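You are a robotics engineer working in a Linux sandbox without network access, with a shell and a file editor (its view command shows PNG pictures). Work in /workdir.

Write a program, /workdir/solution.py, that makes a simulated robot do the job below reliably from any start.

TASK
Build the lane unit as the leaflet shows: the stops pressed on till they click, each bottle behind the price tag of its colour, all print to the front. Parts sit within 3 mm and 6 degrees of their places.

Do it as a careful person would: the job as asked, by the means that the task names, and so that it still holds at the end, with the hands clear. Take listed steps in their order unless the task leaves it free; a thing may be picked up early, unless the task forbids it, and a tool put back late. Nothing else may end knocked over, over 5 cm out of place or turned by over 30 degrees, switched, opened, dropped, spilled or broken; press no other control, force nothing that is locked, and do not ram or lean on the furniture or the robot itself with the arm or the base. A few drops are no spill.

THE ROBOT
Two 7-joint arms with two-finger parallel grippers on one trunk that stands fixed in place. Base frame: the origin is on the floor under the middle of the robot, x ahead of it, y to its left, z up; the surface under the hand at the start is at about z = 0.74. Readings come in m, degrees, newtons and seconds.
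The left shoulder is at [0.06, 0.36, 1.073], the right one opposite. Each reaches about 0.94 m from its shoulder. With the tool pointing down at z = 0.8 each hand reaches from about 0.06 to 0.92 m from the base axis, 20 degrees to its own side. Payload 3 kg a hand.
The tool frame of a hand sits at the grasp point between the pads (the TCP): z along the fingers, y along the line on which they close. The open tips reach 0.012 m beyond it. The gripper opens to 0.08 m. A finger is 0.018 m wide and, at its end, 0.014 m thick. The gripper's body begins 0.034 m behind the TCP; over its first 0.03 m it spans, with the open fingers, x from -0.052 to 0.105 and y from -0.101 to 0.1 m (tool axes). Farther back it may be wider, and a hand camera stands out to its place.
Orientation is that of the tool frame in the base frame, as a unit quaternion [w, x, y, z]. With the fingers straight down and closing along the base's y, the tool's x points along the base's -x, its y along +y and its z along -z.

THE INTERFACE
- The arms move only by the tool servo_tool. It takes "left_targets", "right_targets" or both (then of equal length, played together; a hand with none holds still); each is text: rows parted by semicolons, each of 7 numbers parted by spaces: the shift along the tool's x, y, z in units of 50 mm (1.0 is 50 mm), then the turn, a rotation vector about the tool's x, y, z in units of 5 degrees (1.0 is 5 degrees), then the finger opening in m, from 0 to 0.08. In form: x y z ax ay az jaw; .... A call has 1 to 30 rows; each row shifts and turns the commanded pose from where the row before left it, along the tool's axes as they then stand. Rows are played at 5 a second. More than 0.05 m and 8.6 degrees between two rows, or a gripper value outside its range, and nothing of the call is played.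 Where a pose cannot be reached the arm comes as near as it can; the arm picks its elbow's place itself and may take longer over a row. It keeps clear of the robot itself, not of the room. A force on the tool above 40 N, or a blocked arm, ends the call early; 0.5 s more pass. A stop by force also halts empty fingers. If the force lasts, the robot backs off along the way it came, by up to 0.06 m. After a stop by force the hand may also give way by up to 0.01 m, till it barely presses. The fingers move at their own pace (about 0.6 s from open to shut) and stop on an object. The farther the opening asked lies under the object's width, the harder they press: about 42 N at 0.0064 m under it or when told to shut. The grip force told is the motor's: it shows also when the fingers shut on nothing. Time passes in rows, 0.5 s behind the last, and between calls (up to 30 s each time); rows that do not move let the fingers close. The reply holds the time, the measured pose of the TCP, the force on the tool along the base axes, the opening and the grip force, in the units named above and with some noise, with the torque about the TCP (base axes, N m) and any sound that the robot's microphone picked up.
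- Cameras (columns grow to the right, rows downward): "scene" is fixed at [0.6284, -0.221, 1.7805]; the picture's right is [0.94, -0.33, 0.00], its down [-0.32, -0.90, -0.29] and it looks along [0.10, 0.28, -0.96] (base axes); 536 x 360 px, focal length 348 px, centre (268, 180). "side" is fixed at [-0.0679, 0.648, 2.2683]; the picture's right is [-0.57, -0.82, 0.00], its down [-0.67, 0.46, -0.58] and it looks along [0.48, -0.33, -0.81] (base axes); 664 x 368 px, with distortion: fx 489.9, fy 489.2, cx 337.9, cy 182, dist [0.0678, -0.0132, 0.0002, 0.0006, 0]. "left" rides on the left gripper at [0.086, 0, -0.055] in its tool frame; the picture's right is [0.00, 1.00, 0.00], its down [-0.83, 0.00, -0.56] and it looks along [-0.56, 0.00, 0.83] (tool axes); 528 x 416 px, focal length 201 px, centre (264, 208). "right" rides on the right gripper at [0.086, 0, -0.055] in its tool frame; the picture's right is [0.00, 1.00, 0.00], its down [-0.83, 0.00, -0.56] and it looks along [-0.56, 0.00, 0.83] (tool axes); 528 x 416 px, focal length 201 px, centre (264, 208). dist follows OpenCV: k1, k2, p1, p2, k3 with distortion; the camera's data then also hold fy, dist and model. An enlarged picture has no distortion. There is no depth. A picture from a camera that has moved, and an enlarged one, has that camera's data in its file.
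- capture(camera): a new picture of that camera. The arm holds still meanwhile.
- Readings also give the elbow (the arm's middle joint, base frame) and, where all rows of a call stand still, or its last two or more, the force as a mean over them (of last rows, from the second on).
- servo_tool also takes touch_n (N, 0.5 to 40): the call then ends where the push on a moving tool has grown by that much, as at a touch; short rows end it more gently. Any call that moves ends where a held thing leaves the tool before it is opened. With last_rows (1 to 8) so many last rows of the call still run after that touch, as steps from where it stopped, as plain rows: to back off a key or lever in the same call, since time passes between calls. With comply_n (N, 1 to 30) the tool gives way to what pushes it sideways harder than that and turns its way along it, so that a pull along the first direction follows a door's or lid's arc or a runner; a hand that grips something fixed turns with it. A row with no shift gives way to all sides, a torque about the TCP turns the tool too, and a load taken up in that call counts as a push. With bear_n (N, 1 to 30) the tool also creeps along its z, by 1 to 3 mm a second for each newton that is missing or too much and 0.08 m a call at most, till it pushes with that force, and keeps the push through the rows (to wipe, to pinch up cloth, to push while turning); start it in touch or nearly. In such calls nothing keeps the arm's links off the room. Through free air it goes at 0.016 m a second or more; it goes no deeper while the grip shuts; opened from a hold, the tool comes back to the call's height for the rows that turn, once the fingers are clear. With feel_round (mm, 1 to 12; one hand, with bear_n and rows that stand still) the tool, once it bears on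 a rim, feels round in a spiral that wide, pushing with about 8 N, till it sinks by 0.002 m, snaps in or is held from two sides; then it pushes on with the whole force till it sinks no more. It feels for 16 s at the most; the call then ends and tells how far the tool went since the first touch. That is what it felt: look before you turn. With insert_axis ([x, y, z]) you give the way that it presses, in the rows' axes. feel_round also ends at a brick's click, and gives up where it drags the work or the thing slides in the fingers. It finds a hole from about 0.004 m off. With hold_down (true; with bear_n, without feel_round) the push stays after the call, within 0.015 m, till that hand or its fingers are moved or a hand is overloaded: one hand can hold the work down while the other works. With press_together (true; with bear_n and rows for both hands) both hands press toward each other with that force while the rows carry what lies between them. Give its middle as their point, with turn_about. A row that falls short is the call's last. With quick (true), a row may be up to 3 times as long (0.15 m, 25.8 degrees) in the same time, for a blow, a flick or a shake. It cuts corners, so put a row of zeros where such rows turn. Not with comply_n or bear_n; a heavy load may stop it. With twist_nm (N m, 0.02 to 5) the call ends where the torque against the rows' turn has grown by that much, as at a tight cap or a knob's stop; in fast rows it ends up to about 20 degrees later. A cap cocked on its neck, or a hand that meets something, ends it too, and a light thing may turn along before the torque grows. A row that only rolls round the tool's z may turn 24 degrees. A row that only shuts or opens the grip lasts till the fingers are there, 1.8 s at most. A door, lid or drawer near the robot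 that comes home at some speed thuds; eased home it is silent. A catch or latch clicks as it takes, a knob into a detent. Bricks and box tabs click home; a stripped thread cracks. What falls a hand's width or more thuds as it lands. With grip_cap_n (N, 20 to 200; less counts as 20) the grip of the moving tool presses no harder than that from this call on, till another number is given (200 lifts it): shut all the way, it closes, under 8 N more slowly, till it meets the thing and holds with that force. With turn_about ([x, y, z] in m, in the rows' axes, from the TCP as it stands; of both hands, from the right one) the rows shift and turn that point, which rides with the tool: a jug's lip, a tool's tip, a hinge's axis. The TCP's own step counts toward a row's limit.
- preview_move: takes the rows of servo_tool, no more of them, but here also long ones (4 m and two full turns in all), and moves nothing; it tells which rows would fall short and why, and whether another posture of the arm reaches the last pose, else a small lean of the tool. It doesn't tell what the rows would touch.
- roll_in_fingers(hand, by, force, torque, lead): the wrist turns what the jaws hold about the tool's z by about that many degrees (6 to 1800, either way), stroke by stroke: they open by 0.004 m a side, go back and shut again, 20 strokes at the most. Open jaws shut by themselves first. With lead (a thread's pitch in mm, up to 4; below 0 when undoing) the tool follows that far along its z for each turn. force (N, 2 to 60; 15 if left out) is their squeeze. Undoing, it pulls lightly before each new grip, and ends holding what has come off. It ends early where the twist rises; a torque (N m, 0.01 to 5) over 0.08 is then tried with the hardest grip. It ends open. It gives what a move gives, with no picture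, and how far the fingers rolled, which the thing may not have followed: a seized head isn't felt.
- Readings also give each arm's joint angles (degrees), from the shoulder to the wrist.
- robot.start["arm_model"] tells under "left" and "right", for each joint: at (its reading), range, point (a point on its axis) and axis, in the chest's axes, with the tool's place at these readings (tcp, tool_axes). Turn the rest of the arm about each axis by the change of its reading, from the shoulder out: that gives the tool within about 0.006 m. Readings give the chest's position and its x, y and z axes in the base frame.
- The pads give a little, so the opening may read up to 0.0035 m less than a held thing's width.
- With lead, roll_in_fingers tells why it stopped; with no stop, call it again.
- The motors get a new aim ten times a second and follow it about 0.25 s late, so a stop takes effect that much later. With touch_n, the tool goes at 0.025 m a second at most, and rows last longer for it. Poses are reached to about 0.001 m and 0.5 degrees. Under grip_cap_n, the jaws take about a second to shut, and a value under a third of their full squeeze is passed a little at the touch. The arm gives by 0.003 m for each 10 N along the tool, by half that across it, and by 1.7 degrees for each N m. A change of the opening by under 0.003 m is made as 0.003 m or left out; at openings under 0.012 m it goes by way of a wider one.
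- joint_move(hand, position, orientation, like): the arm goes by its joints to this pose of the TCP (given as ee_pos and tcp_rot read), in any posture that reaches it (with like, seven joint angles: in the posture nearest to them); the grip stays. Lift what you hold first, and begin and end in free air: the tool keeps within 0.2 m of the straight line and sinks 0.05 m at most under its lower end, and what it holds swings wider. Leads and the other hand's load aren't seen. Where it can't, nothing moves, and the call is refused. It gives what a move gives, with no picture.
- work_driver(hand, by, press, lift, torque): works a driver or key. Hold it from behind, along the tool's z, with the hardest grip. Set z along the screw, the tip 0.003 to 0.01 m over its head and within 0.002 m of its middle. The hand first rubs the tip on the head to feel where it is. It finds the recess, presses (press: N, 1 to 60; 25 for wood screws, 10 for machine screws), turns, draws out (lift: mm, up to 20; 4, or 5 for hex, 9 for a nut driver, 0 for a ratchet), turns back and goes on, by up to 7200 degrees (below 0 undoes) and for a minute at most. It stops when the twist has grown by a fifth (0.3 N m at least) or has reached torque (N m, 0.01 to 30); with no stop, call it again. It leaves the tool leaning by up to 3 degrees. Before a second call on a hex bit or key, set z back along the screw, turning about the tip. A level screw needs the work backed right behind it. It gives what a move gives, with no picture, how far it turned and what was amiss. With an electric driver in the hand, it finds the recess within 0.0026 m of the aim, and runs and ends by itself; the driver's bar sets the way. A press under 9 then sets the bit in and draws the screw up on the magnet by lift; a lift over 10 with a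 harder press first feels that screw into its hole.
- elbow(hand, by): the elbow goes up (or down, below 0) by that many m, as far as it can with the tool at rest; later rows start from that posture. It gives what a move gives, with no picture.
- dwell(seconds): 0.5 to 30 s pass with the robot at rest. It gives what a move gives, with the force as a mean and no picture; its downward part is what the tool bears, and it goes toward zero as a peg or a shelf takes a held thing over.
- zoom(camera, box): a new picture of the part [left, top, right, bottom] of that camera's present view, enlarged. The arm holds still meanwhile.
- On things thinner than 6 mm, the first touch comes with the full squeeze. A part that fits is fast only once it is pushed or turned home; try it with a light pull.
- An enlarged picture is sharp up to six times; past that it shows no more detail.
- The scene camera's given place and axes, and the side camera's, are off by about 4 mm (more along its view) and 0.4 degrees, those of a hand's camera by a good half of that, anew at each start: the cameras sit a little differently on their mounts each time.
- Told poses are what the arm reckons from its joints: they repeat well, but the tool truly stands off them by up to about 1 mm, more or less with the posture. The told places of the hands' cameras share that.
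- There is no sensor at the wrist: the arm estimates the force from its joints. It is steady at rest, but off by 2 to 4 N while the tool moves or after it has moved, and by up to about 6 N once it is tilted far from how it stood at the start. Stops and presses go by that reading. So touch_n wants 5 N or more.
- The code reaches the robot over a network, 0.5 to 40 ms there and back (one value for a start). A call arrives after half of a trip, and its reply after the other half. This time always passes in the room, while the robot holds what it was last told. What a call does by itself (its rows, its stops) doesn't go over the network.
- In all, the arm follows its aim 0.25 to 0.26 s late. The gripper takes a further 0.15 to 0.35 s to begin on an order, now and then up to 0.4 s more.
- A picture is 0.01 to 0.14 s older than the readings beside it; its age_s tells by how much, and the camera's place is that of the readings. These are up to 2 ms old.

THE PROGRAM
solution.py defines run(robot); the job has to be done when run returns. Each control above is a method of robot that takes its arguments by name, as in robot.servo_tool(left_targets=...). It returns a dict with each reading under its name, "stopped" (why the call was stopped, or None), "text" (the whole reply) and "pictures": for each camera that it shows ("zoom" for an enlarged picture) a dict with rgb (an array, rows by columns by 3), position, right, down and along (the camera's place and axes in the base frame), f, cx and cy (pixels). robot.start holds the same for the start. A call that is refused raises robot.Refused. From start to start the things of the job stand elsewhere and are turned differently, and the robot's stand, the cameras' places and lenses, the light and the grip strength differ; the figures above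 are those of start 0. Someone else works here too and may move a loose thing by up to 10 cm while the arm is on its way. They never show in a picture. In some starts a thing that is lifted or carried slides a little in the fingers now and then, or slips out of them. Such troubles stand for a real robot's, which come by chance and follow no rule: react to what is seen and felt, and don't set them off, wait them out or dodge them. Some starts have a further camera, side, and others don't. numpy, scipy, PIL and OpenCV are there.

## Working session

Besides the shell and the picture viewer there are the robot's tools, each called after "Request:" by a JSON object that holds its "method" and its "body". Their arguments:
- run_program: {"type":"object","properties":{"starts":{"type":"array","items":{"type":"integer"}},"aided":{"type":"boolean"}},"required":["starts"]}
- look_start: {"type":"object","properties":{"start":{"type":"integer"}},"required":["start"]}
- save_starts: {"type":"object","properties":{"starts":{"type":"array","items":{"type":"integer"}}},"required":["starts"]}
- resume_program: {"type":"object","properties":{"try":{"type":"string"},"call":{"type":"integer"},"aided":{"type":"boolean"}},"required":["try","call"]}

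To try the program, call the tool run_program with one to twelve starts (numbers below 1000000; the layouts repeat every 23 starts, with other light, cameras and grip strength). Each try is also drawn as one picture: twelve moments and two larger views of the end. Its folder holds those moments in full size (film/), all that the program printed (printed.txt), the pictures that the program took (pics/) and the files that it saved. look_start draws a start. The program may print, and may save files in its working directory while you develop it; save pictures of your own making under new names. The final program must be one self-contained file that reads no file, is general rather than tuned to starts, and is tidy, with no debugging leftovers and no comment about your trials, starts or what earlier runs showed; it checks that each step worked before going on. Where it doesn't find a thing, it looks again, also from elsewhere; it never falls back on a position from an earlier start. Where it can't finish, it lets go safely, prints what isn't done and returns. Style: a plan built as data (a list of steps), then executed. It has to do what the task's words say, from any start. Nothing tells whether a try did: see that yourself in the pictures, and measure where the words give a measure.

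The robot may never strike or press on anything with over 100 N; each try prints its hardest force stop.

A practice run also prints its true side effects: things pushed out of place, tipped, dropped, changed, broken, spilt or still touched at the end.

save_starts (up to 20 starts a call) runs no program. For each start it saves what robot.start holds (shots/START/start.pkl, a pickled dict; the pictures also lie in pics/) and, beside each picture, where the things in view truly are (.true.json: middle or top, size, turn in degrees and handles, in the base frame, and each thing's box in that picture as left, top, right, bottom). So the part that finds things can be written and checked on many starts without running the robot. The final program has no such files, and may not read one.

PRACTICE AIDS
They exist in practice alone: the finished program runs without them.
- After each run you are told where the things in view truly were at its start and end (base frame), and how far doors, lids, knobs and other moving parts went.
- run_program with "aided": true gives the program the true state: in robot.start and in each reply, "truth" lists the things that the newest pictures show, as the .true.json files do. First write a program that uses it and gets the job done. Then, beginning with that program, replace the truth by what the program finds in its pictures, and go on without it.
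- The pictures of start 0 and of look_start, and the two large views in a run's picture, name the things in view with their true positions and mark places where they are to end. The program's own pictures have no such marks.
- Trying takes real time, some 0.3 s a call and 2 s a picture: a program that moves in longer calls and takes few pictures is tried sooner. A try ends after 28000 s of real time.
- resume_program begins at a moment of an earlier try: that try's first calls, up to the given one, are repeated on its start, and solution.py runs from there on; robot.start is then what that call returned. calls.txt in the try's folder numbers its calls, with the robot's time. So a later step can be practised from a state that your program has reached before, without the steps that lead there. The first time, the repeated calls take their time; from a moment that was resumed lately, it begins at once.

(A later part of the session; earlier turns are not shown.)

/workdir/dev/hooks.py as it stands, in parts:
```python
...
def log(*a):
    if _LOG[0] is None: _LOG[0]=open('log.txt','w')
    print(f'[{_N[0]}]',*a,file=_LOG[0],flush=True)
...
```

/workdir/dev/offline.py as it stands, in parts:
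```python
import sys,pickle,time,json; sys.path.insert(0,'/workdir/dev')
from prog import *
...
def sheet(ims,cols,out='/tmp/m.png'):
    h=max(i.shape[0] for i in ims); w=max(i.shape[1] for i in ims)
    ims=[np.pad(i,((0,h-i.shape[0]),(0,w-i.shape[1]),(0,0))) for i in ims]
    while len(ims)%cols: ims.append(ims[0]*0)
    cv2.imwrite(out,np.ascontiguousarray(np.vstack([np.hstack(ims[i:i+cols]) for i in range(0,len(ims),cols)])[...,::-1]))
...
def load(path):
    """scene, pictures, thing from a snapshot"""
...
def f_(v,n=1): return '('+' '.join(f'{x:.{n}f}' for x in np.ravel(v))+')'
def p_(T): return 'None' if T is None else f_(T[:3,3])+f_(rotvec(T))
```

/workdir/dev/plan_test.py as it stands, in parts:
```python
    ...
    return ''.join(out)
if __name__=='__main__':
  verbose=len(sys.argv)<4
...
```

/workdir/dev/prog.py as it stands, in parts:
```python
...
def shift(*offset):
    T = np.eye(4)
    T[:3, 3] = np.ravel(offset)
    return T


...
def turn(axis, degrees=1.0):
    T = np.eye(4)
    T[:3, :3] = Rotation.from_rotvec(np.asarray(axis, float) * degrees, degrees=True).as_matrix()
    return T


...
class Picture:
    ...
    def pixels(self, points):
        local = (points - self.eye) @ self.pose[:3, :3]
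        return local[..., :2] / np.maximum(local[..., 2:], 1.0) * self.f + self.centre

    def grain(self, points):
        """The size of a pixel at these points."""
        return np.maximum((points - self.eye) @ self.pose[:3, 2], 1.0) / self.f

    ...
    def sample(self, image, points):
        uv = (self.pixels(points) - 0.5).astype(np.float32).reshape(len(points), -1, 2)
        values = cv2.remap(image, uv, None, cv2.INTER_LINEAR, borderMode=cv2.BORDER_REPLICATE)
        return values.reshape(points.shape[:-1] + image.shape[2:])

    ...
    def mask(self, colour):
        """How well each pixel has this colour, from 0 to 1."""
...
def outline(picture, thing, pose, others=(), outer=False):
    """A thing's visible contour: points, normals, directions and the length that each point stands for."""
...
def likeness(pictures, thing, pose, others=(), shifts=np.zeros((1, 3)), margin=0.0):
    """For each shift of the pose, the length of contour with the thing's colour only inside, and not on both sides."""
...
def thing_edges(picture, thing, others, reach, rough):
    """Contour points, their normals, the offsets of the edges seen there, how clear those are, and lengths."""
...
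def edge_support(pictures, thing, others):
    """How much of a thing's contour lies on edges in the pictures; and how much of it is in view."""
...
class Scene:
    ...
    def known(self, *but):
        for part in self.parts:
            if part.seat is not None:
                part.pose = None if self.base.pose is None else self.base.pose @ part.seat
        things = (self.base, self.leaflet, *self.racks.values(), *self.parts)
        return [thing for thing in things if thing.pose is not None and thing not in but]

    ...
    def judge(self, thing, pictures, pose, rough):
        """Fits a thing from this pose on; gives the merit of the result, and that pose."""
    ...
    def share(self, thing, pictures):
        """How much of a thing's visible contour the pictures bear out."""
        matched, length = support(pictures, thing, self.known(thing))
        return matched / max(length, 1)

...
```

View /tmp/m.png

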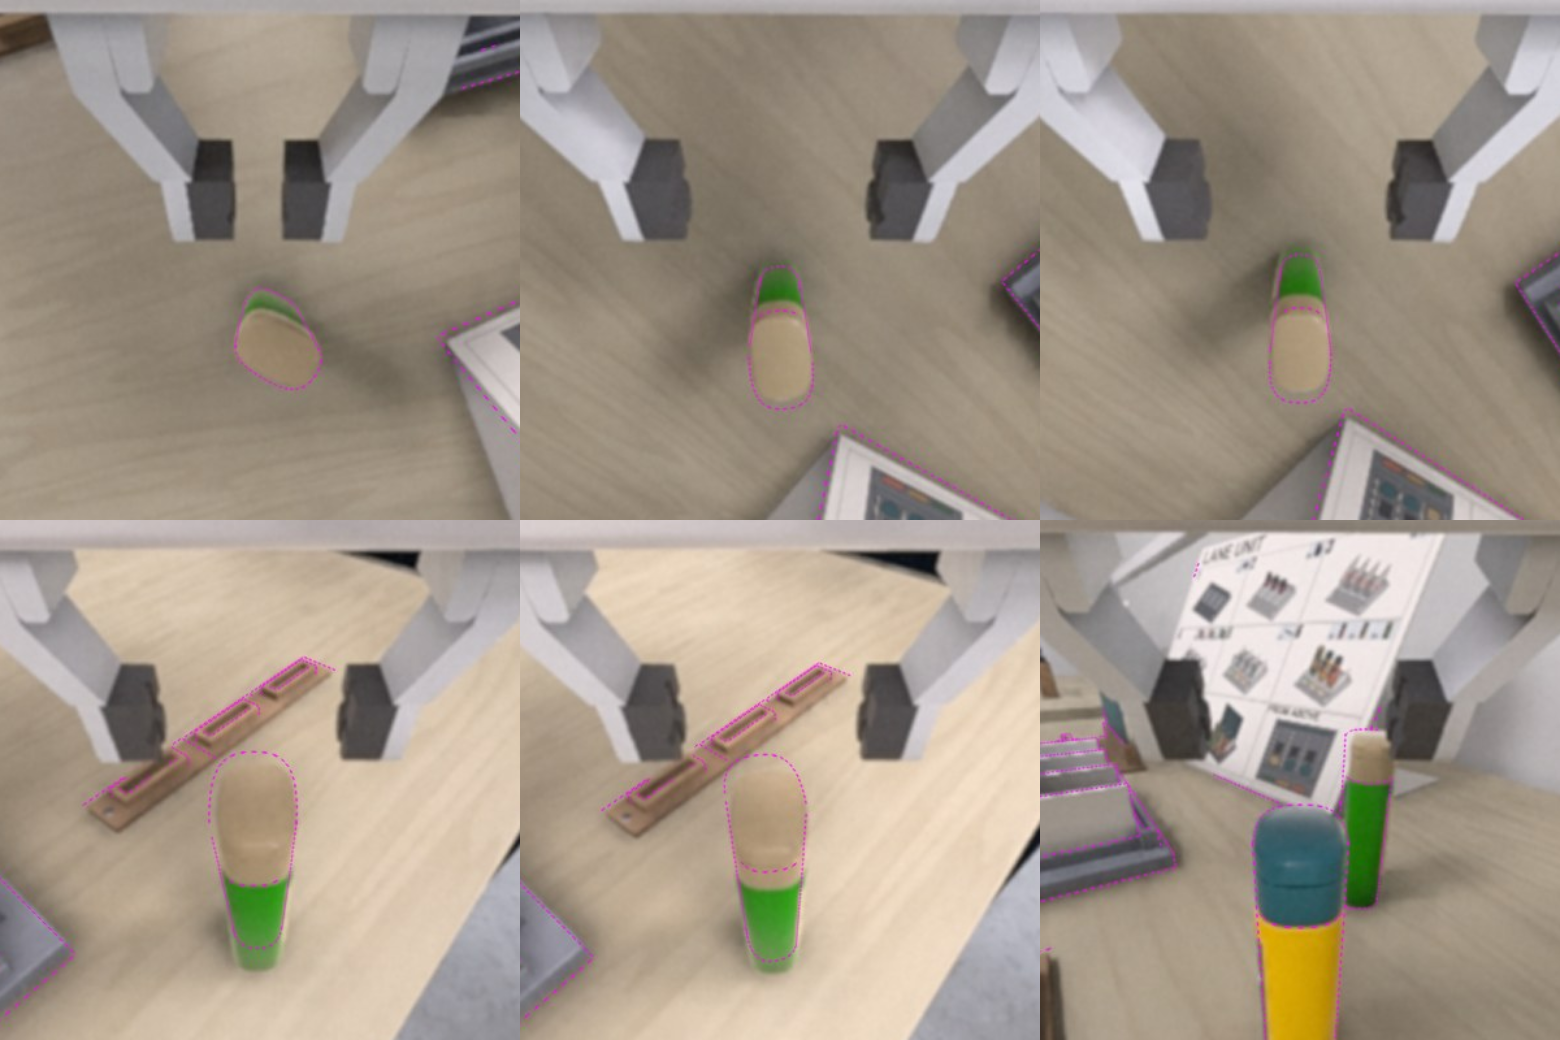

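```bash
cd /workdir && cat > /tmp/t37.py <<'EOF'
import sys; sys.path.insert(0,'/workdir/dev')
from offline import *
def crop(p,t,S,mode,size=330):
    k=3
    im=cv2.resize(np.clip(255*(p.rgb/255)**0.8,0,255).astype(np.uint8),None,fx=k,fy=k,interpolation=cv2.INTER_CUBIC)
    if mode==0:
        P,n,off,clear,sp=thing_edges(p,t,S.known(t),1.5,False); v=clear*np.exp(-(off/(0.4+0.6*p.grain(P)))**2)
    else:
        im=cv2.resize((np.dstack([p.mask(t.colour)]*3)*200).astype(np.uint8),None,fx=k,fy=k,interpolation=cv2.INTER_CUBIC)
        P,n,_,sp=outline(p,t,t.pose,S.known(t),outer=True); st=np.maximum(1.2*p.grain(P),1.0)[:,None]*n
        v=p.sample(p.mask(t.colour),P-st)-p.sample(p.mask(t.colour),P+st)
    for u,x in zip(p.pixels(P)*k-.5,np.clip(v,0,1)): cv2.circle(im,tuple(u.astype(int)),3,(int(255*(1-x)),0,int(255*x)),-1)
    u=p.pixels(t.corners)*k; c=(u.min(0)+u.max(0))/2; r=np.ptp(u,axis=0).max()*.55
    im=cv2.getRectSubPix(im,(int(2*r),int(2*r)),tuple(map(float,c)))
    return cv2.resize(im,(size,size),interpolation=cv2.INTER_AREA)[::-1,::-1]
if __name__=='__main__':
  ims=[[],[]]
  for f,pose in (('027_start60/s590_find',shift(618,-119.4,740)@turn(Z,40.3)),('027_start60/s595_check',shift(618,-119.4,740)@turn(Z,40.3)),('027_start54/s471_check',None)):
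    S,pics,t=load(f'/workdir/runs/{f}.pkl')
    if pose is not None: t.pose=pose
    S.judge(t,pics,t.pose,False); print(p_(t.pose),S.share(t,pics))
    for p in pics:
        print(f_(edge_support([p],t,S.known(t))),f_(likeness([p],t,t.pose,S.known(t))))
        for m in (0,1): ims[m].append(crop(p,t,S,m,380))
  sheet(ims[0]+ims[1],len(ims[0]))
EOF
python3 /tmp/t37.py
```

```text
(617.8 -119.6 740.0)(0.0 -0.0 40.2) 0.4869024195310844
(268.2 511.8) (253.1 415.2)
(37.2 338.8) (105.0 236.5)
(253.0 510.7) (265.0 413.7)
(619.7 -119.2 740.0)(-0.0 -0.0 38.2) 0.36802640928558616
(108.9 333.4) (98.3 229.7)
(879.1 -324.8 740.0)(0.0 -0.0 132.8) 0.10621110060420567
(48.5 310.3) (6.5 206.9)
```

View /tmp/m.png

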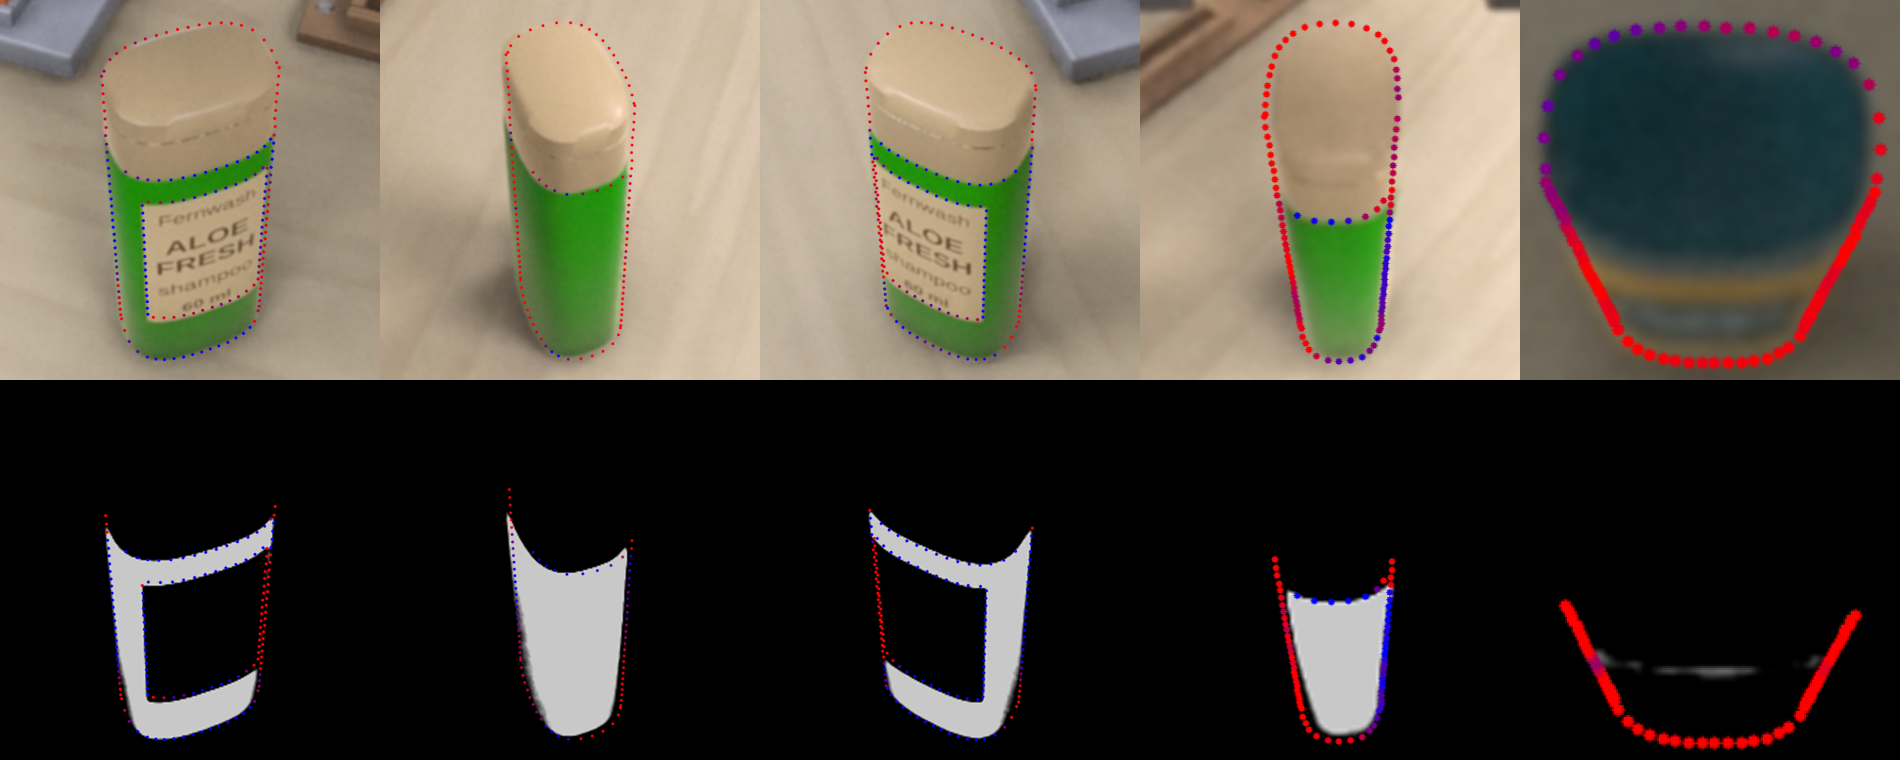

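```bash
cd /workdir && cat > /tmp/t38.py <<'EOF'
import glob,re,numpy as np
for f in sorted(glob.glob('/workdir/runs/0[12]*/log.txt')):
    for l in open(f):
        m=re.match(r'\[(\d+)\] in_hand (\S+) sup (\S+) .*slid \((.*?)\)\((.*?)\)',l)
        if m:
            t=np.array(m[4].split(),float); r=np.array(m[5].split(),float)
            if 4<np.linalg.norm(t)<40 or 6<np.linalg.norm(r)<90: print(f.split('/')[3],m[1],m[2],m[3],t,r)
EOF
python3 /tmp/t38.py | tail -60
```

```text
012_start4 367 tag/yellow 0.68 [-3.6 -0.1  2. ] [0.5 3.8 1. ]
012_start4 486 bottle/orange 0.71 [ 2.6  0.1 18.5] [0.4 0.1 2.2]
012_start4 567 bottle/green 0.56 [ 1.1 -0.5  0.2] [2.3 0.5 7.2]
012_start6 218 divider/white 0.82 [-2.2 -0.  -6. ] [ 0.3 -7.5  0.3]
012_start6 247 tag/green 0.69 [-5.1  0.   2.2] [-0.1  3.  -0. ]
014_start14 262 tag/orange 0.93 [-2.2  0.1  2.3] [-0.2  6.8  0.5]
014_start3 276 tag/green 0.92 [-2.9 -0.1 -0.1] [0.1 8.  0.3]
014_start3 497 bottle/orange 0.68 [ 2.6 -0.2 -4. ] [-0.7  0.1 -0.5]
015_start0 328 tag/green 0.87 [-1.9  0.   1.5] [-0.   7.1 -0.3]
015_start0 500 bottle/yellow 0.71 [ 3.7 -0.1 -3.8] [-4.1  0.4 -2.9]
015_start1 537 board/teal 0.76 [-1.7 -0.1 -0.6] [ 1.  -7.1  0.3]
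015_start1 770 board/teal 0.85 [ 1.6 -0.1  0.3] [-0.4  7.  -0. ]
015_start14 244 tag/orange 0.95 [-2.1  0.   2.4] [-0.1  7.2 -0.1]
015_start2 588 board/teal 0.80 [ 7.1 -0.3  9.4] [ 0.7 -0.1  0.2]
015_start2 769 board/teal 0.79 [-6.5 -0.2  5. ] [ 0.4 -6.2  0. ]
015_start5 299 tag/orange 0.89 [-5.6  0.   3. ] [-0.   8.9  0.2]
015_start5 357 tag/green 0.82 [-2.   0.   1.3] [-0.  12.8 -0. ]
018_start16 340 divider/white 0.75 [-4.6 -0.1  1.2] [ 1.  -0.1  0. ]
018_start16 568 tag/orange 0.60 [ 1.3  0.3 -3.1] [ 0.1 -6.3 -0.2]
018_start17 291 tag/green 0.85 [-3.5  0.1  1.6] [-0.   9.8  0.1]
018_start17 309 tag/green 0.77 [ 0.4  0.  -1.1] [-0.4 -6.6 -1. ]
018_start18 267 tag/green 0.93 [-2.2  0.   1. ] [-0.1  8.4  0.2]
018_start19 295 tag/green 0.83 [-3.1  0.   2. ] [ 0.1  7.1 -0.2]
018_start8 50 stop/black 0.51 [ 0.6 -0.1  7.1] [-0.2  0.1  0.3]
018_start8 84 stop/black 0.29 [9.1 0.7 4.3] [ 1.8 32.9  1.1]
018_start8 93 stop/black 0.77 [-3.5 -0.   0.7] [  1.2 -31.   -2.1]
023_start12 507 divider/white 0.84 [ 5.   0.1 16. ] [ 0.1 17.7 -0.1]
023_start12 581 divider/white 0.69 [-1.2 -0.  -6.3] [-0.1 -1.3  0. ]
023_start12 793 tag/yellow 0.50 [ 6.2 -0.  15.9] [173.    0.7 -46. ]
023_start12 803 tag/yellow 0.95 [ 1.9  0.2 13.9] [ -1.5 179.1  -2. ]
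023_start21 527 tag/orange 0.79 [-1.3  0.1  1.2] [-0.1  6.7  0.1]
023_start26 1700 tag/green 0.71 [ 3.2 -0.4 -3.6] [ 0.3 -0.   0.1]
023_start27 1006 bottle/yellow 0.68 [4.1 0.5 7.3] [-0.3 -0.2  0.4]
023_start29 1236 bottle/green 0.65 [ 4.5  0.2 -0.7] [-0.4  0.1 -3. ]
025_start100 571 bottle/yellow 0.65 [ 4.3 -0.  22.4] [-0.4 -0.2 -2.5]
025_start101 226 divider/white 0.90 [ 4.   0.1 -3.9] [ 0.2 -7.2  0. ]
025_start101 566 bottle/yellow 0.86 [ 4.   0.2 -0.2] [1.1 0.6 1.1]
025_start101 638 board/teal 0.85 [13.9  0.1  1.7] [ 0.1 -5.5  0. ]
025_start101 691 board/teal 0.84 [-2.9  0.  -6.4] [ 0.1  0.2 -0. ]
025_start92 318 tag/green 0.88 [-1.6  0.   1.7] [-0.1  7.9  0.2]
025_start93 349 tag/orange 0.75 [-1.9  0.1  2.5] [-0.1  7.4  0. ]
025_start93 567 bottle/green 0.82 [ 2.5 -0.   7.8] [-0.3 -0.2  1.5]
025_start93 600 bottle/yellow 0.70 [ 4.   0.2 -2.1] [-0.1 -0.4  0.4]
025_start94 727 board/teal 0.86 [-1.5 -0.3  7.6] [0.2 5.3 0.2]
025_start95 273 tag/green 0.86 [-2.2 -0.1  1. ] [0.1 7.  0. ]
025_start95 427 bottle/orange 0.68 [ 4.1 -0.3 -3.7] [ 2.  -0.4  3.6]
025_start95 512 bottle/green 0.59 [ 4.7 -0.2 -0.5] [ 0.6 -0.1 -1.6]
025_start95 1012 board/teal 0.65 [-6.1  0.1 -9.7] [ 0.1 -0.  -0.1]
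025_start97 321 tag/orange 0.94 [-3.2 -0.1  2.4] [0.2 7.8 0.2]
025_start99 540 board/teal 0.85 [-15.5   0.1  -3.3] [ 0.1  5.2 -0.1]
027_start41 856 board/teal 0.54 [ 6.5 -0.  14.4] [ 0.4 -3.8 -0.1]
027_start52 579 bottle/green 0.70 [ 5.9 -0.1 -1.5] [-1.9 -0.  -6.4]
027_start53 61 stop/black 0.47 [6.9 0.4 9.7] [-1.2 39.4 -1. ]
027_start53 88 stop/black 0.79 [-7.8  0.1 -9.6] [1.1 0.1 0.4]
027_start54 330 tag/yellow 0.77 [ 2.  -0.1 -1.2] [ 1.1 -5.9  0.7]
027_start55 457 bottle/yellow 0.64 [ 0.7 -0.   0.4] [ 1.3 -0.1 -7. ]
027_start56 479 board/teal 0.68 [-6.2  0.1  1.8] [-0.1  0.3 -0.2]
027_start59 324 tag/green 0.65 [-2.  -0.   1.6] [-0.1 14.6 -0.2]
027_start60 240 tag/orange 0.78 [-2.  -0.1  1.9] [ 0.   7.7 -0.1]
027_start60 1320 bottle/green 0.63 [ 5.1 -0.   0.4] [ 0.9  0.1 -0.6]
```

```bash
cd /workdir && wc -l src/* && cat src/a_geom.py src/b_parts.py
```

```text
   202 src/a_geom.py
   202 src/b_parts.py
   274 src/c_vision.py
   243 src/d_scene.py
   196 src/e_arm.py
   404 src/f_plan.py
   430 src/g_cell.py
    74 src/h_steps.py
  2025 total
import heapq
from collections import Counter
from contextlib import suppress
from dataclasses import dataclass, field, replace
from functools import cached_property, lru_cache
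from itertools import islice, product

import cv2
import numpy as np
from scipy.spatial.transform import Rotation

# Lengths are in mm and angles in degrees; poses are 4 x 4 matrices in the robot's base frame.
X, Y, Z = np.eye(3)


# ---------------------------------------------------------------- poses

def unit(v):
    return v / np.maximum(np.linalg.norm(v, axis=-1, keepdims=True), 1e-12)


def shift(*offset):
    T = np.eye(4)
    T[:3, 3] = np.ravel(offset)
    return T


def raised(pose, height):
    return shift(0, 0, height) @ pose


def turn(axis, degrees=1.0):
    T = np.eye(4)
    T[:3, :3] = Rotation.from_rotvec(np.asarray(axis, float) * degrees, degrees=True).as_matrix()
    return T


def turn_about(point, rotvec):
    return shift(point) @ turn(rotvec) @ shift(-np.asarray(point, float))


def inv(T):
    return np.linalg.inv(T)


def apply(T, points):
    return np.asarray(points, float) @ T[:3, :3].T + T[:3, 3]


def rotvec(T):
    return Rotation.from_matrix(T[:3, :3]).as_rotvec(degrees=True)


def angle(A, B):
    return np.linalg.norm(rotvec(inv(A) @ B))


def distance(A, B):
    return np.linalg.norm(A[:3, 3] - B[:3, 3])


def between(A, B, part):
    return shift(part * (B[:3, 3] - A[:3, 3])) @ A @ turn(rotvec(inv(A) @ B), part)


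def along(path, step, swing):
    """The poses of a path after the first, with so many between them that no step is longer or turns further."""
    poses = []
    for start, goal in zip(path, path[1:]):
        count = int(max(distance(start, goal) / step, angle(start, goal) / swing)) + 1
        poses += [between(start, goal, (k + 1) / count) for k in range(count)]
    return poses


def levelled(T):
    """The same pose turned the least way that makes one of its axes upright."""
    axis = T[:3, np.abs(T[2, :3]).argmax()]
    tilt = np.cross(axis * np.sign(axis[2]), Z)
    return turn_about(T[:3, 3], unit(tilt) * np.degrees(np.arcsin(np.linalg.norm(tilt)))) @ T


def distinct(poses, count):
    """The first few poses that differ clearly from one another."""
    kept = []
    for pose in poses:
        if all(angle(pose, other) > 25 or distance(pose, other) > 15 for other in kept):
            kept.append(pose)
        if len(kept) == count:
            break
    return kept


# ---------------------------------------------------------------- shapes

class Solid:
    """A convex outline drawn out along one axis, with its edges rounded."""

    def __init__(self, outline, low, high, axis=2, radius=0.0, smooth=False):
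        a, b, c = np.roll(np.eye(3), -axis - 1, axis=0)
        ring = np.array([u * a + v * b for u, v in outline])
        sides = np.cross(unit(np.roll(ring, -1, axis=0) - ring), c)
        if np.sum(sides * (ring - ring.mean(0))) < 0:
            sides = -sides
        self.corners = np.vstack([ring + low * c, ring + high * c])
        self.normals = np.vstack([sides, -c, c])
        self.offsets = (self.corners @ self.normals.T).max(0)
        self.edges, self.triangles = [], []
        for i, (p, q) in enumerate(zip(ring, np.roll(ring, -1, axis=0))):
            p0, q0, m0, p1, q1, m1 = (point + level * c for level in (low, high) for point in (p, q, ring.mean(0)))
            self.edges += [(p0, q0, sides[i], -c, radius), (p1, q1, sides[i], c, radius),
                           (p0, p1, sides[i], sides[i - 1], 0.0 if smooth else radius)]
            self.triangles += [(p0, q0, q1, sides[i]), (p0, q1, p1, sides[i]), (p0, q0, m0, -c), (p1, q1, m1, c)]


def box(x0, x1, y0, y1, z0, z1, radius=0.0):
    return Solid([(x0, y0), (x1, y0), (x1, y1), (x0, y1)], z0, z1, 2, radius)


class Shape:
    """Solids that move as one, with points spread along their free edges and along printed borders.

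    A border is given by its ends, the normal of its face and the direction in which the body's colour ends.
    """

    def __init__(self, solids, borders=(), spacing=3.0):
        self.solids = solids
        self.normals = np.vstack([s.normals for s in solids])
        self.offsets = np.concatenate([s.offsets for s in solids])
        self.first = np.cumsum([0] + [len(s.offsets) for s in solids[:-1]])
        self.corners = np.vstack([s.corners for s in solids])
        self.low, self.high = self.corners.min(0), self.corners.max(0)
        self.middle = (self.low + self.high) / 2
        self.extent = np.linalg.norm(self.high - self.middle)
        lines = [(*edge, k, False) for k, solid in enumerate(solids) for edge in solid.edges]
        rows = []
        for p, q, na, nb, radius, owner, printed in lines + [(*border, 0.0, 0, True) for border in borders]:
            length = np.linalg.norm(q - p)
            count = max(1, round(length / spacing))
            for t in (np.arange(count) + 0.5) / count:
                rows.append([*(p + t * (q - p)), *(q - p) / length, *na, *nb, radius, length / count, owner, printed])
        rows = np.array(rows)
        self.wire = rows[:, :3]
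        gaps = self.gaps(self.wire)
        gaps[np.arange(len(rows)), rows[:, 14].astype(int)] = np.inf
        rows = rows[(gaps.min(1) > 0.3) | (rows[:, 15] > 0)]
        self.points, self.tangents, self.face_a, self.face_b = np.split(rows[:, :12], 4, axis=1)
        self.radius, self.span = rows[:, 12], rows[:, 13]
        self.owner, self.printed = rows[:, 14].astype(int), rows[:, 15] > 0

    @cached_property
    def skin(self):
        """Points strewn over the surface, and their normals."""
        triangles, random = np.vstack([s.triangles for s in self.solids]), np.random.default_rng(0)
        areas = np.linalg.norm(np.cross(triangles[:, 1] - triangles[:, 0], triangles[:, 2] - triangles[:, 0]), axis=1)
        triangles = random.choice(triangles, 1500, p=areas / areas.sum())
        points = np.einsum("nk,nkd->nd", random.dirichlet([1, 1, 1], len(triangles)), triangles[:, :3])
        free = self.gaps(points + 0.5 * triangles[:, 3]).min(1) > 0
        return points[free], triangles[free, 3]

    def gaps(self, points):
        """How far each point lies outside each solid (below 0: inside)."""
        return np.maximum.reduceat(points @ self.normals.T - self.offsets, self.first, axis=1)

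    def hides(self, eye, points, grow=0.0):
        """Which solids the sight lines from the eye to the points pass through."""
        start = self.normals @ eye - self.offsets - grow
        rate = (points - eye) @ self.normals.T
        rate[np.abs(rate) < 1e-9] = 1e-9
        t = -start / rate
        enter = np.maximum.reduceat(np.where(rate < 0, t, 0.0), self.first, axis=1)
        leave = np.minimum.reduceat(np.where(rate > 0, t, 1.0), self.first, axis=1)
        return np.maximum(enter, 0.0) < np.minimum(leave, 1.0)

    def nearest(self, points, limit):
        """The least gap between the shape and any of the points, if it is under the limit."""
        points = points[np.all((points > self.low - limit) & (points < self.high + limit), axis=1)]
        return min(limit, self.gaps(points).min()) if len(points) else limit

    def contour(self, eye):
        """The visible silhouettes and borders: indices, points and outward normals."""
        a, b, radius = self.face_a, self.face_b, self.radius[:, None]
        core = self.points - radius * (a + b) / (1 + np.sum(a * b, axis=1, keepdims=True))
        sight = unit(core - eye)
        slant_a, slant_b = np.sum(a * sight, axis=1), np.sum(b * sight, axis=1)
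        index = np.flatnonzero(np.where(self.printed, slant_a < -0.25, slant_a * slant_b < 0))
        normals = unit(np.cross(self.tangents[index], sight[index]))
        normals *= np.sign(np.sum(normals * (a * ~self.printed[:, None] + b)[index], axis=1, keepdims=True))
        points = core[index] + radius[index] * normals
        hidden = self.hides(eye, points + 0.3 * a[index] * self.printed[index, None])
        hidden[np.arange(len(index)), self.owner[index]] = False
        free = ~hidden.any(axis=1)
        return index[free], points[free], normals[free]


def clearance(shape, pose, obstacles, limit=20.0):
    """The least gap between a shape and the obstacles, if it is under the limit."""
    for other, at in obstacles:
        T = inv(at) @ pose
        corners = apply(T, shape.corners)
        if np.all(corners.min(0) < other.high + limit) and np.all(corners.max(0) > other.low - limit):
            limit = shape.nearest(apply(inv(T), other.wire), other.nearest(apply(T, shape.wire), limit))
    return limit


# ---------------------------------------------------------------- the kit
# Each part has its origin in the middle of its foot; x points to its back, y to its left.

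TABLE = 740.0
FLOOR = 14.0                 # of the base, over the table
RACK_FLOOR = 6.0
LANES = {"left": 56.0, "middle": 0.0, "right": -56.0}
SLOTS = {"left": 84.0, "middle left": 28.0, "middle right": -28.0, "right": -84.0}


def pocket(x, y, depth, width, bottom, top, wall=3):
    x0, x1, y0, y1 = x - depth / 2, x + depth / 2, y - width / 2, y + width / 2
    return [box(*sides, bottom, top, 0.55) for sides in (
        (x0 - wall, x0, y0 - wall, y1 + wall), (x1, x1 + wall, y0 - wall, y1 + wall),
        (x0, x1, y0 - wall, y0), (x0, x1, y1, y1 + wall))]


def base_shape():
    solids = [box(-70, 70, -95, 95, 0, 1.1), box(-79, 79, -105, 105, 1.1, FLOOR, 1.0),
              *pocket(-41, 0, 5, 181, FLOOR, 24), *pocket(67.5, 0, 5, 181, FLOOR, 30)]
    for y in LANES.values():
        solids += [*pocket(-67, y, 8, 45, FLOOR, 22), box(5.6, 15.6, y - 5, y + 5, FLOOR, 22.5, 1.7)]
    for y, side in product(SLOTS.values(), (-4, 4)):
        solids.append(box(-35.5, 62, y + side - 1.5, y + side + 1.5, FLOOR, 24, 0.55))
    return Shape(solids, spacing=5)


def label_borders(front, low, high):
    """The borders of a label that runs along these points of a front face, from right to left."""
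    pieces = [(p, q, unit(np.cross(Z, q - p))) for p, q in zip(front, front[1:])]
    borders = [(p + z * Z, q + z * Z, face, inward) for p, q, face in pieces for z, inward in ((low, Z), (high, -Z))]
    for end, inner, face in (pieces[0], (pieces[-1][1], pieces[-1][0], pieces[-1][2])):
        borders.append((end + low * Z, end + high * Z, face, unit(inner - end)))
    return borders


def bottle_shape():
    turns = (np.arange(24) + 0.5) * np.pi / 12
    ring = np.stack([np.cos(turns), np.sin(turns)], axis=1)
    oval = ring / np.sum(np.abs(ring) ** 2.8, axis=1, keepdims=True) ** (1 / 2.8) * [13, 19]
    body, cap = Solid(oval, 0, 82, radius=2.5, smooth=True), Solid(0.99 * oval, 82, 102, radius=2.5, smooth=True)
    front = [np.array([-13 * (1 - abs(y / 19) ** 2.8) ** (1 / 2.8), y, 0]) for y in np.linspace(-15, 15, 7)]
    neck = [(p, q, side, Z) for p, q, side, _, _ in body.edges[1::3]]
    return Shape([body, cap], label_borders(front, 23.6, 73.8) + neck)


@dataclass
class Grip:
    axis: np.ndarray         # along which the jaws close
    width: float
    points: list             # the best first
    depth: float = 0.0       # how far beyond the TCP the points lie
    spare: bool = False      # only for a part that has fallen


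@dataclass(eq=False)
class Kind:
    shape: Shape
    contrast: tuple = (0, 0, 0)      # how it differs from its surroundings in lightness, red and blue
    grips: tuple = ()
    rests: tuple = ()        # turns from upright in which it may also come
    twins: tuple = ()        # axes of the half turns that leave its outline as it is
    rack: float = 0.0        # depth of the holder in which it comes
    rim: float = 0.0         # height of the walls that it passes on the way into its place
    play: tuple = (3, 0.15, 3, 0.3, 4, 0.3)      # how far it may be off between the pads, in the tool's axes
    label: tuple = (0, 0, 0)         # half width, bottom and top of the print on its front
    cap: float = np.inf      # the height above which it has another colour

    def plain(self, turned=np.eye(4)):
        """Which points of the skin, turned so, have the part's own colour."""
        (points, normals), (half, low, high) = self.shape.skin, self.label
        _, y, z = apply(turned, points).T
        return (z < self.cap) & ~((normals @ turned[0, :3] < -0.5) & (np.abs(y) < half) & (z > low) & (z < high))

    @cached_property
    def holder(self):
        x, y, _ = self.shape.high
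        floor = box(-x - 14, x + 14, -y - 22, y + 22, -RACK_FLOOR, 0)
        return Kind(Shape([floor, *pocket(0, 0, 2 * x + 1, 2 * y + 1, 0, self.rack, 4)], spacing=5))


BASE = Kind(base_shape(), (1, 0, 3))
LEAFLET = Kind(Shape([Solid([(0, 0), (0, 4), (268, 159), (268, 155)], -220, 220, axis=1)], spacing=8), (1, 0, 2))
STOP = Kind(Shape([box(-15, -11, -17, 17, 0, 60, 0.6), box(-11, 15, -15, 15, 9, 19, 1.0),
                   *pocket(2, 0, 11, 15, 0, 9, 7.5)]), (-1, 0, 0),
            (Grip(Y, 34, [(-13, 0, 54), (-13, 0, 57)]), Grip(Y, 30, [(6, 0, 13), (10, 0, 15)]),
             *(Grip(Y, 34, [(-13, 0, z) for z in (44, 33, 22, 10)], depth, True) for depth in (0, 7)),
             Grip(X, 30, [(0, y, 11) for y in (0, 6, -6)], spare=True), Grip(X, 4, [(-13, 0, 50)], spare=True),
             Grip(Z, 60, [(-13, 0, 30)], 4, True)),
            rests=(turn(Y, -90),), rim=8.5, play=(3, 0.3, 3, 1, 4, 3))
DIVIDER = Kind(Shape([Solid([(0, -48), (0, 48), (48, 48), (48, -14), (22, -48)], -2, 2, axis=1, radius=0.5)]),
               (1, 0, 2),
               (Grip(Y, 4, [(x, 0, z) for x in (0, 12, 24, 36) for z in (38, 43)] + [(-29, 0, 28), (-33, 0, 26)]),
                Grip(Y, 4, [(38, 0, 24), (-36, 0, 12), (0, 0, 10), (36, 0, 10)], spare=True),
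                *(Grip(Z, 48, [(x, 0, 24) for x in (16, 36, -4)], depth, True) for depth in (7, 11.5))),
               rack=10, rim=16)
TAG = Kind(Shape([box(-3.5, 3.5, -22, 22, 0, 34, 1.0)],
                 label_borders(np.outer([-19.6, 19.6], Y) - 3.5 * X, 10.4, 30.4)), (0, 0, 0),
           (Grip(X, 7, [(0, 0, 26), (0, 0, 29), (0, 0, 32)]), Grip(Y, 44, [(0, 0, 24), (0, 0, 28)]),
            Grip(X, 7, [(0, 0, 7), (0, 14, 17), (0, -14, 17)], spare=True), Grip(Z, 34, [(0, 0, 17)], 10, True),
            *(Grip(Y, 44, [(0, 0, 17)], depth, True) for depth in (10, 14))),
           twins=(X, Y, Z), rack=8, rim=8, play=(3, 0.2, 3, 0.5, 4, 1), label=(19, 10.5, 30))
FENCE = Kind(Shape([box(-2, 2, -90, 90, 0, 36, 0.5)]), (1, -2, 2),
             (Grip(X, 4, [(0, 0, 28), (0, 0, 31), (0, 0, 34), (0, -79, 31), (0, 79, 31)]),
              Grip(X, 4, [(0, y, z) for y in (40, -40, 78, -78) for z in (27, 10)], spare=True),
              *(Grip(Z, 36, [(0, y, 18) for y in (45, -45, 0, 75, -75)], depth, True) for depth in (7, 11.5))),
             twins=(X, Y, Z), rack=12, rim=10)
BOARD = Kind(Shape([box(-2, 2, -90, 90, 0, 150, 0.5)], spacing=5), (0, -1, 0),
             (Grip(X, 4, [(0, y, 136) for y in (0, 20, -20, 40, -40, 60, -60, 76, -76)]),
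              Grip(X, 4, [(0, y, z) for y in (76, -76) for z in (100, 60, 14)] + [(0, 0, 14)], spare=True)),
             twins=(X, Y, Z), rack=24, rim=16, label=(76, 126, 142))
BOTTLE = Kind(bottle_shape(), (0, 0, 0),
              tuple(Grip(axis, width, [(0, 0, z) for z in heights], depth, spare)
                    for axis, width in ((Y, 38), (X, 26))
                    for heights, depth, spare in (([90], 0, False), ([93], 7.5, False), ([93], 12.5, True),
                                                  ([70, 50, 30, 12], 4, True), ([70, 50, 30, 12], 9, True))),
              twins=(X, Y, Z), rim=60, play=(3, 0.5, 3, 2, 4, 6), label=(13, 25, 72), cap=82)

# Bounds on log lightness, log red/green and log blue/green, each against the table top.
COLOURS = {
    "table": ((-0.7, 0.6), (-0.1, 0.1), (-0.2, 0.07)),
    "slate": ((-1.0, 0.45), (-0.24, 0.02), (0.15, 0.8)),
    "black": ((-9.0, -0.5), (-0.4, 0.1), (0.02, 0.8)),
    "white": ((-0.2, 9.0), (-0.15, 0.08), (0.06, 0.35)),
    "pale blue": ((-0.7, 9.0), (-0.55, -0.15), (0.08, 0.7)),
    "teal": ((-9.0, 0.3), (-9.0, -0.45), (-0.15, 9.0)),
    "green": ((-9.0, 0.5), (-9.0, -0.28), (-9.0, -0.28)),
    "yellow": ((-3.0, 9.0), (-0.08, 0.38), (-9.0, -0.48)),
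    "orange": ((-3.0, 9.0), (0.36, 9.0), (-9.0, -0.3)),
}


@dataclass(eq=False)
class Thing:
    kind: Kind
    colour: str
    pose: np.ndarray = None      # None while it is not known where it is
    was: np.ndarray = None       # its last pose before it was lost
    seat: np.ndarray = None      # its pose on the base, once it is built in
    sunk: float = 0.0            # how much of its foot a rack hides
    faced: bool = False          # whether it is known which way round its print is

    @property
    def shape(self):
        return self.kind.shape

    @property
    def middle(self):
        return apply(self.pose, self.shape.middle)

    @property
    def corners(self):
        return apply(self.pose, self.shape.corners)

    @property
    def loose(self):
        return bool(self.kind.grips) and self.seat is None and not self.sunk

    @property
    def resting(self):
        """Whether it stands in its rack or lies flat on the table."""
        height = self.corners[:, 2].min() - TABLE
        return angle(self.pose, levelled(self.pose)) < 0.5 and min(abs(height), abs(height - RACK_FLOOR)) < 0.5

    def lose(self):
        self.was = self.was if self.pose is None else self.pose
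        self.pose, self.seat, self.sunk, self.faced = None, None, 0.0, False


def bodies(things):
    return [(thing.shape, thing.pose) for thing in things]


# ---------------------------------------------------------------- the hand, in the tool frame

@lru_cache(maxsize=None)
def hand_shape(opening):
    solids = [Solid([(-34, -18), (-34, 18), (-60, 22), (-60, -22)], -101, 101, axis=1),
              Solid([(-60, -22), (-60, 22), (-90, 32), (-110, 32), (-110, -32), (-90, -32)], -101, 101, axis=1),
              box(-52, -22, -22, 22, -86, -42), box(76, 108, -15, 15, -82, -47),
              Solid([(-100, 22), (-80, 22), (-62, 80), (-82, 90)], -10, 10, axis=1),
              Solid([(48 * np.cos(a), 48 * np.sin(a)) for a in np.arange(8) * np.pi / 4], -270, -110)]
    for side in (-1, 1):
        for outline, half in (([(0, 12), (14, 12), (15, -6), (0, -6)], 9),
                              ([(0, -6), (15, -6), (26, -24), (26, -34), (0, -34)], 10.5)):
            solids.append(Solid([(side * (opening / 2 + y), z) for y, z in outline], -half, half, axis=0))
    return Shape(solids, spacing=4)


def finger_lines(opening):
    """Points on the edges of pads and palm, with their directions and the side that is lighter."""
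    lines = [(np.array([17, -40, -35.04]), np.array([17, 40, -35.04]), 0 * Z, 16)]
    for side, (start, end, light) in product((-1, 1), (
            ((8.96, 9.49, -4), (8.96, 9.49, 8), Y), ((7.5, 3, 11.02), (7.5, 8.5, 11.02), Z),
            ((-8.75, 1.5, -5.23), (-8.75, 6.5, -5.23), -Z), ((-7, 8.02, -5.8), (7, 8.05, -5.8), Y))):
        mirror = np.array([1, side, 1])
        lines.append(((start + opening / 2 * Y) * mirror, (end + opening / 2 * Y) * mirror, light * mirror, 8))
    rows = [[*point, *unit(end - start), *light]
            for start, end, light, count in lines for point in np.linspace(start, end, count)]
    return np.split(np.array(rows), 3, axis=1)
```

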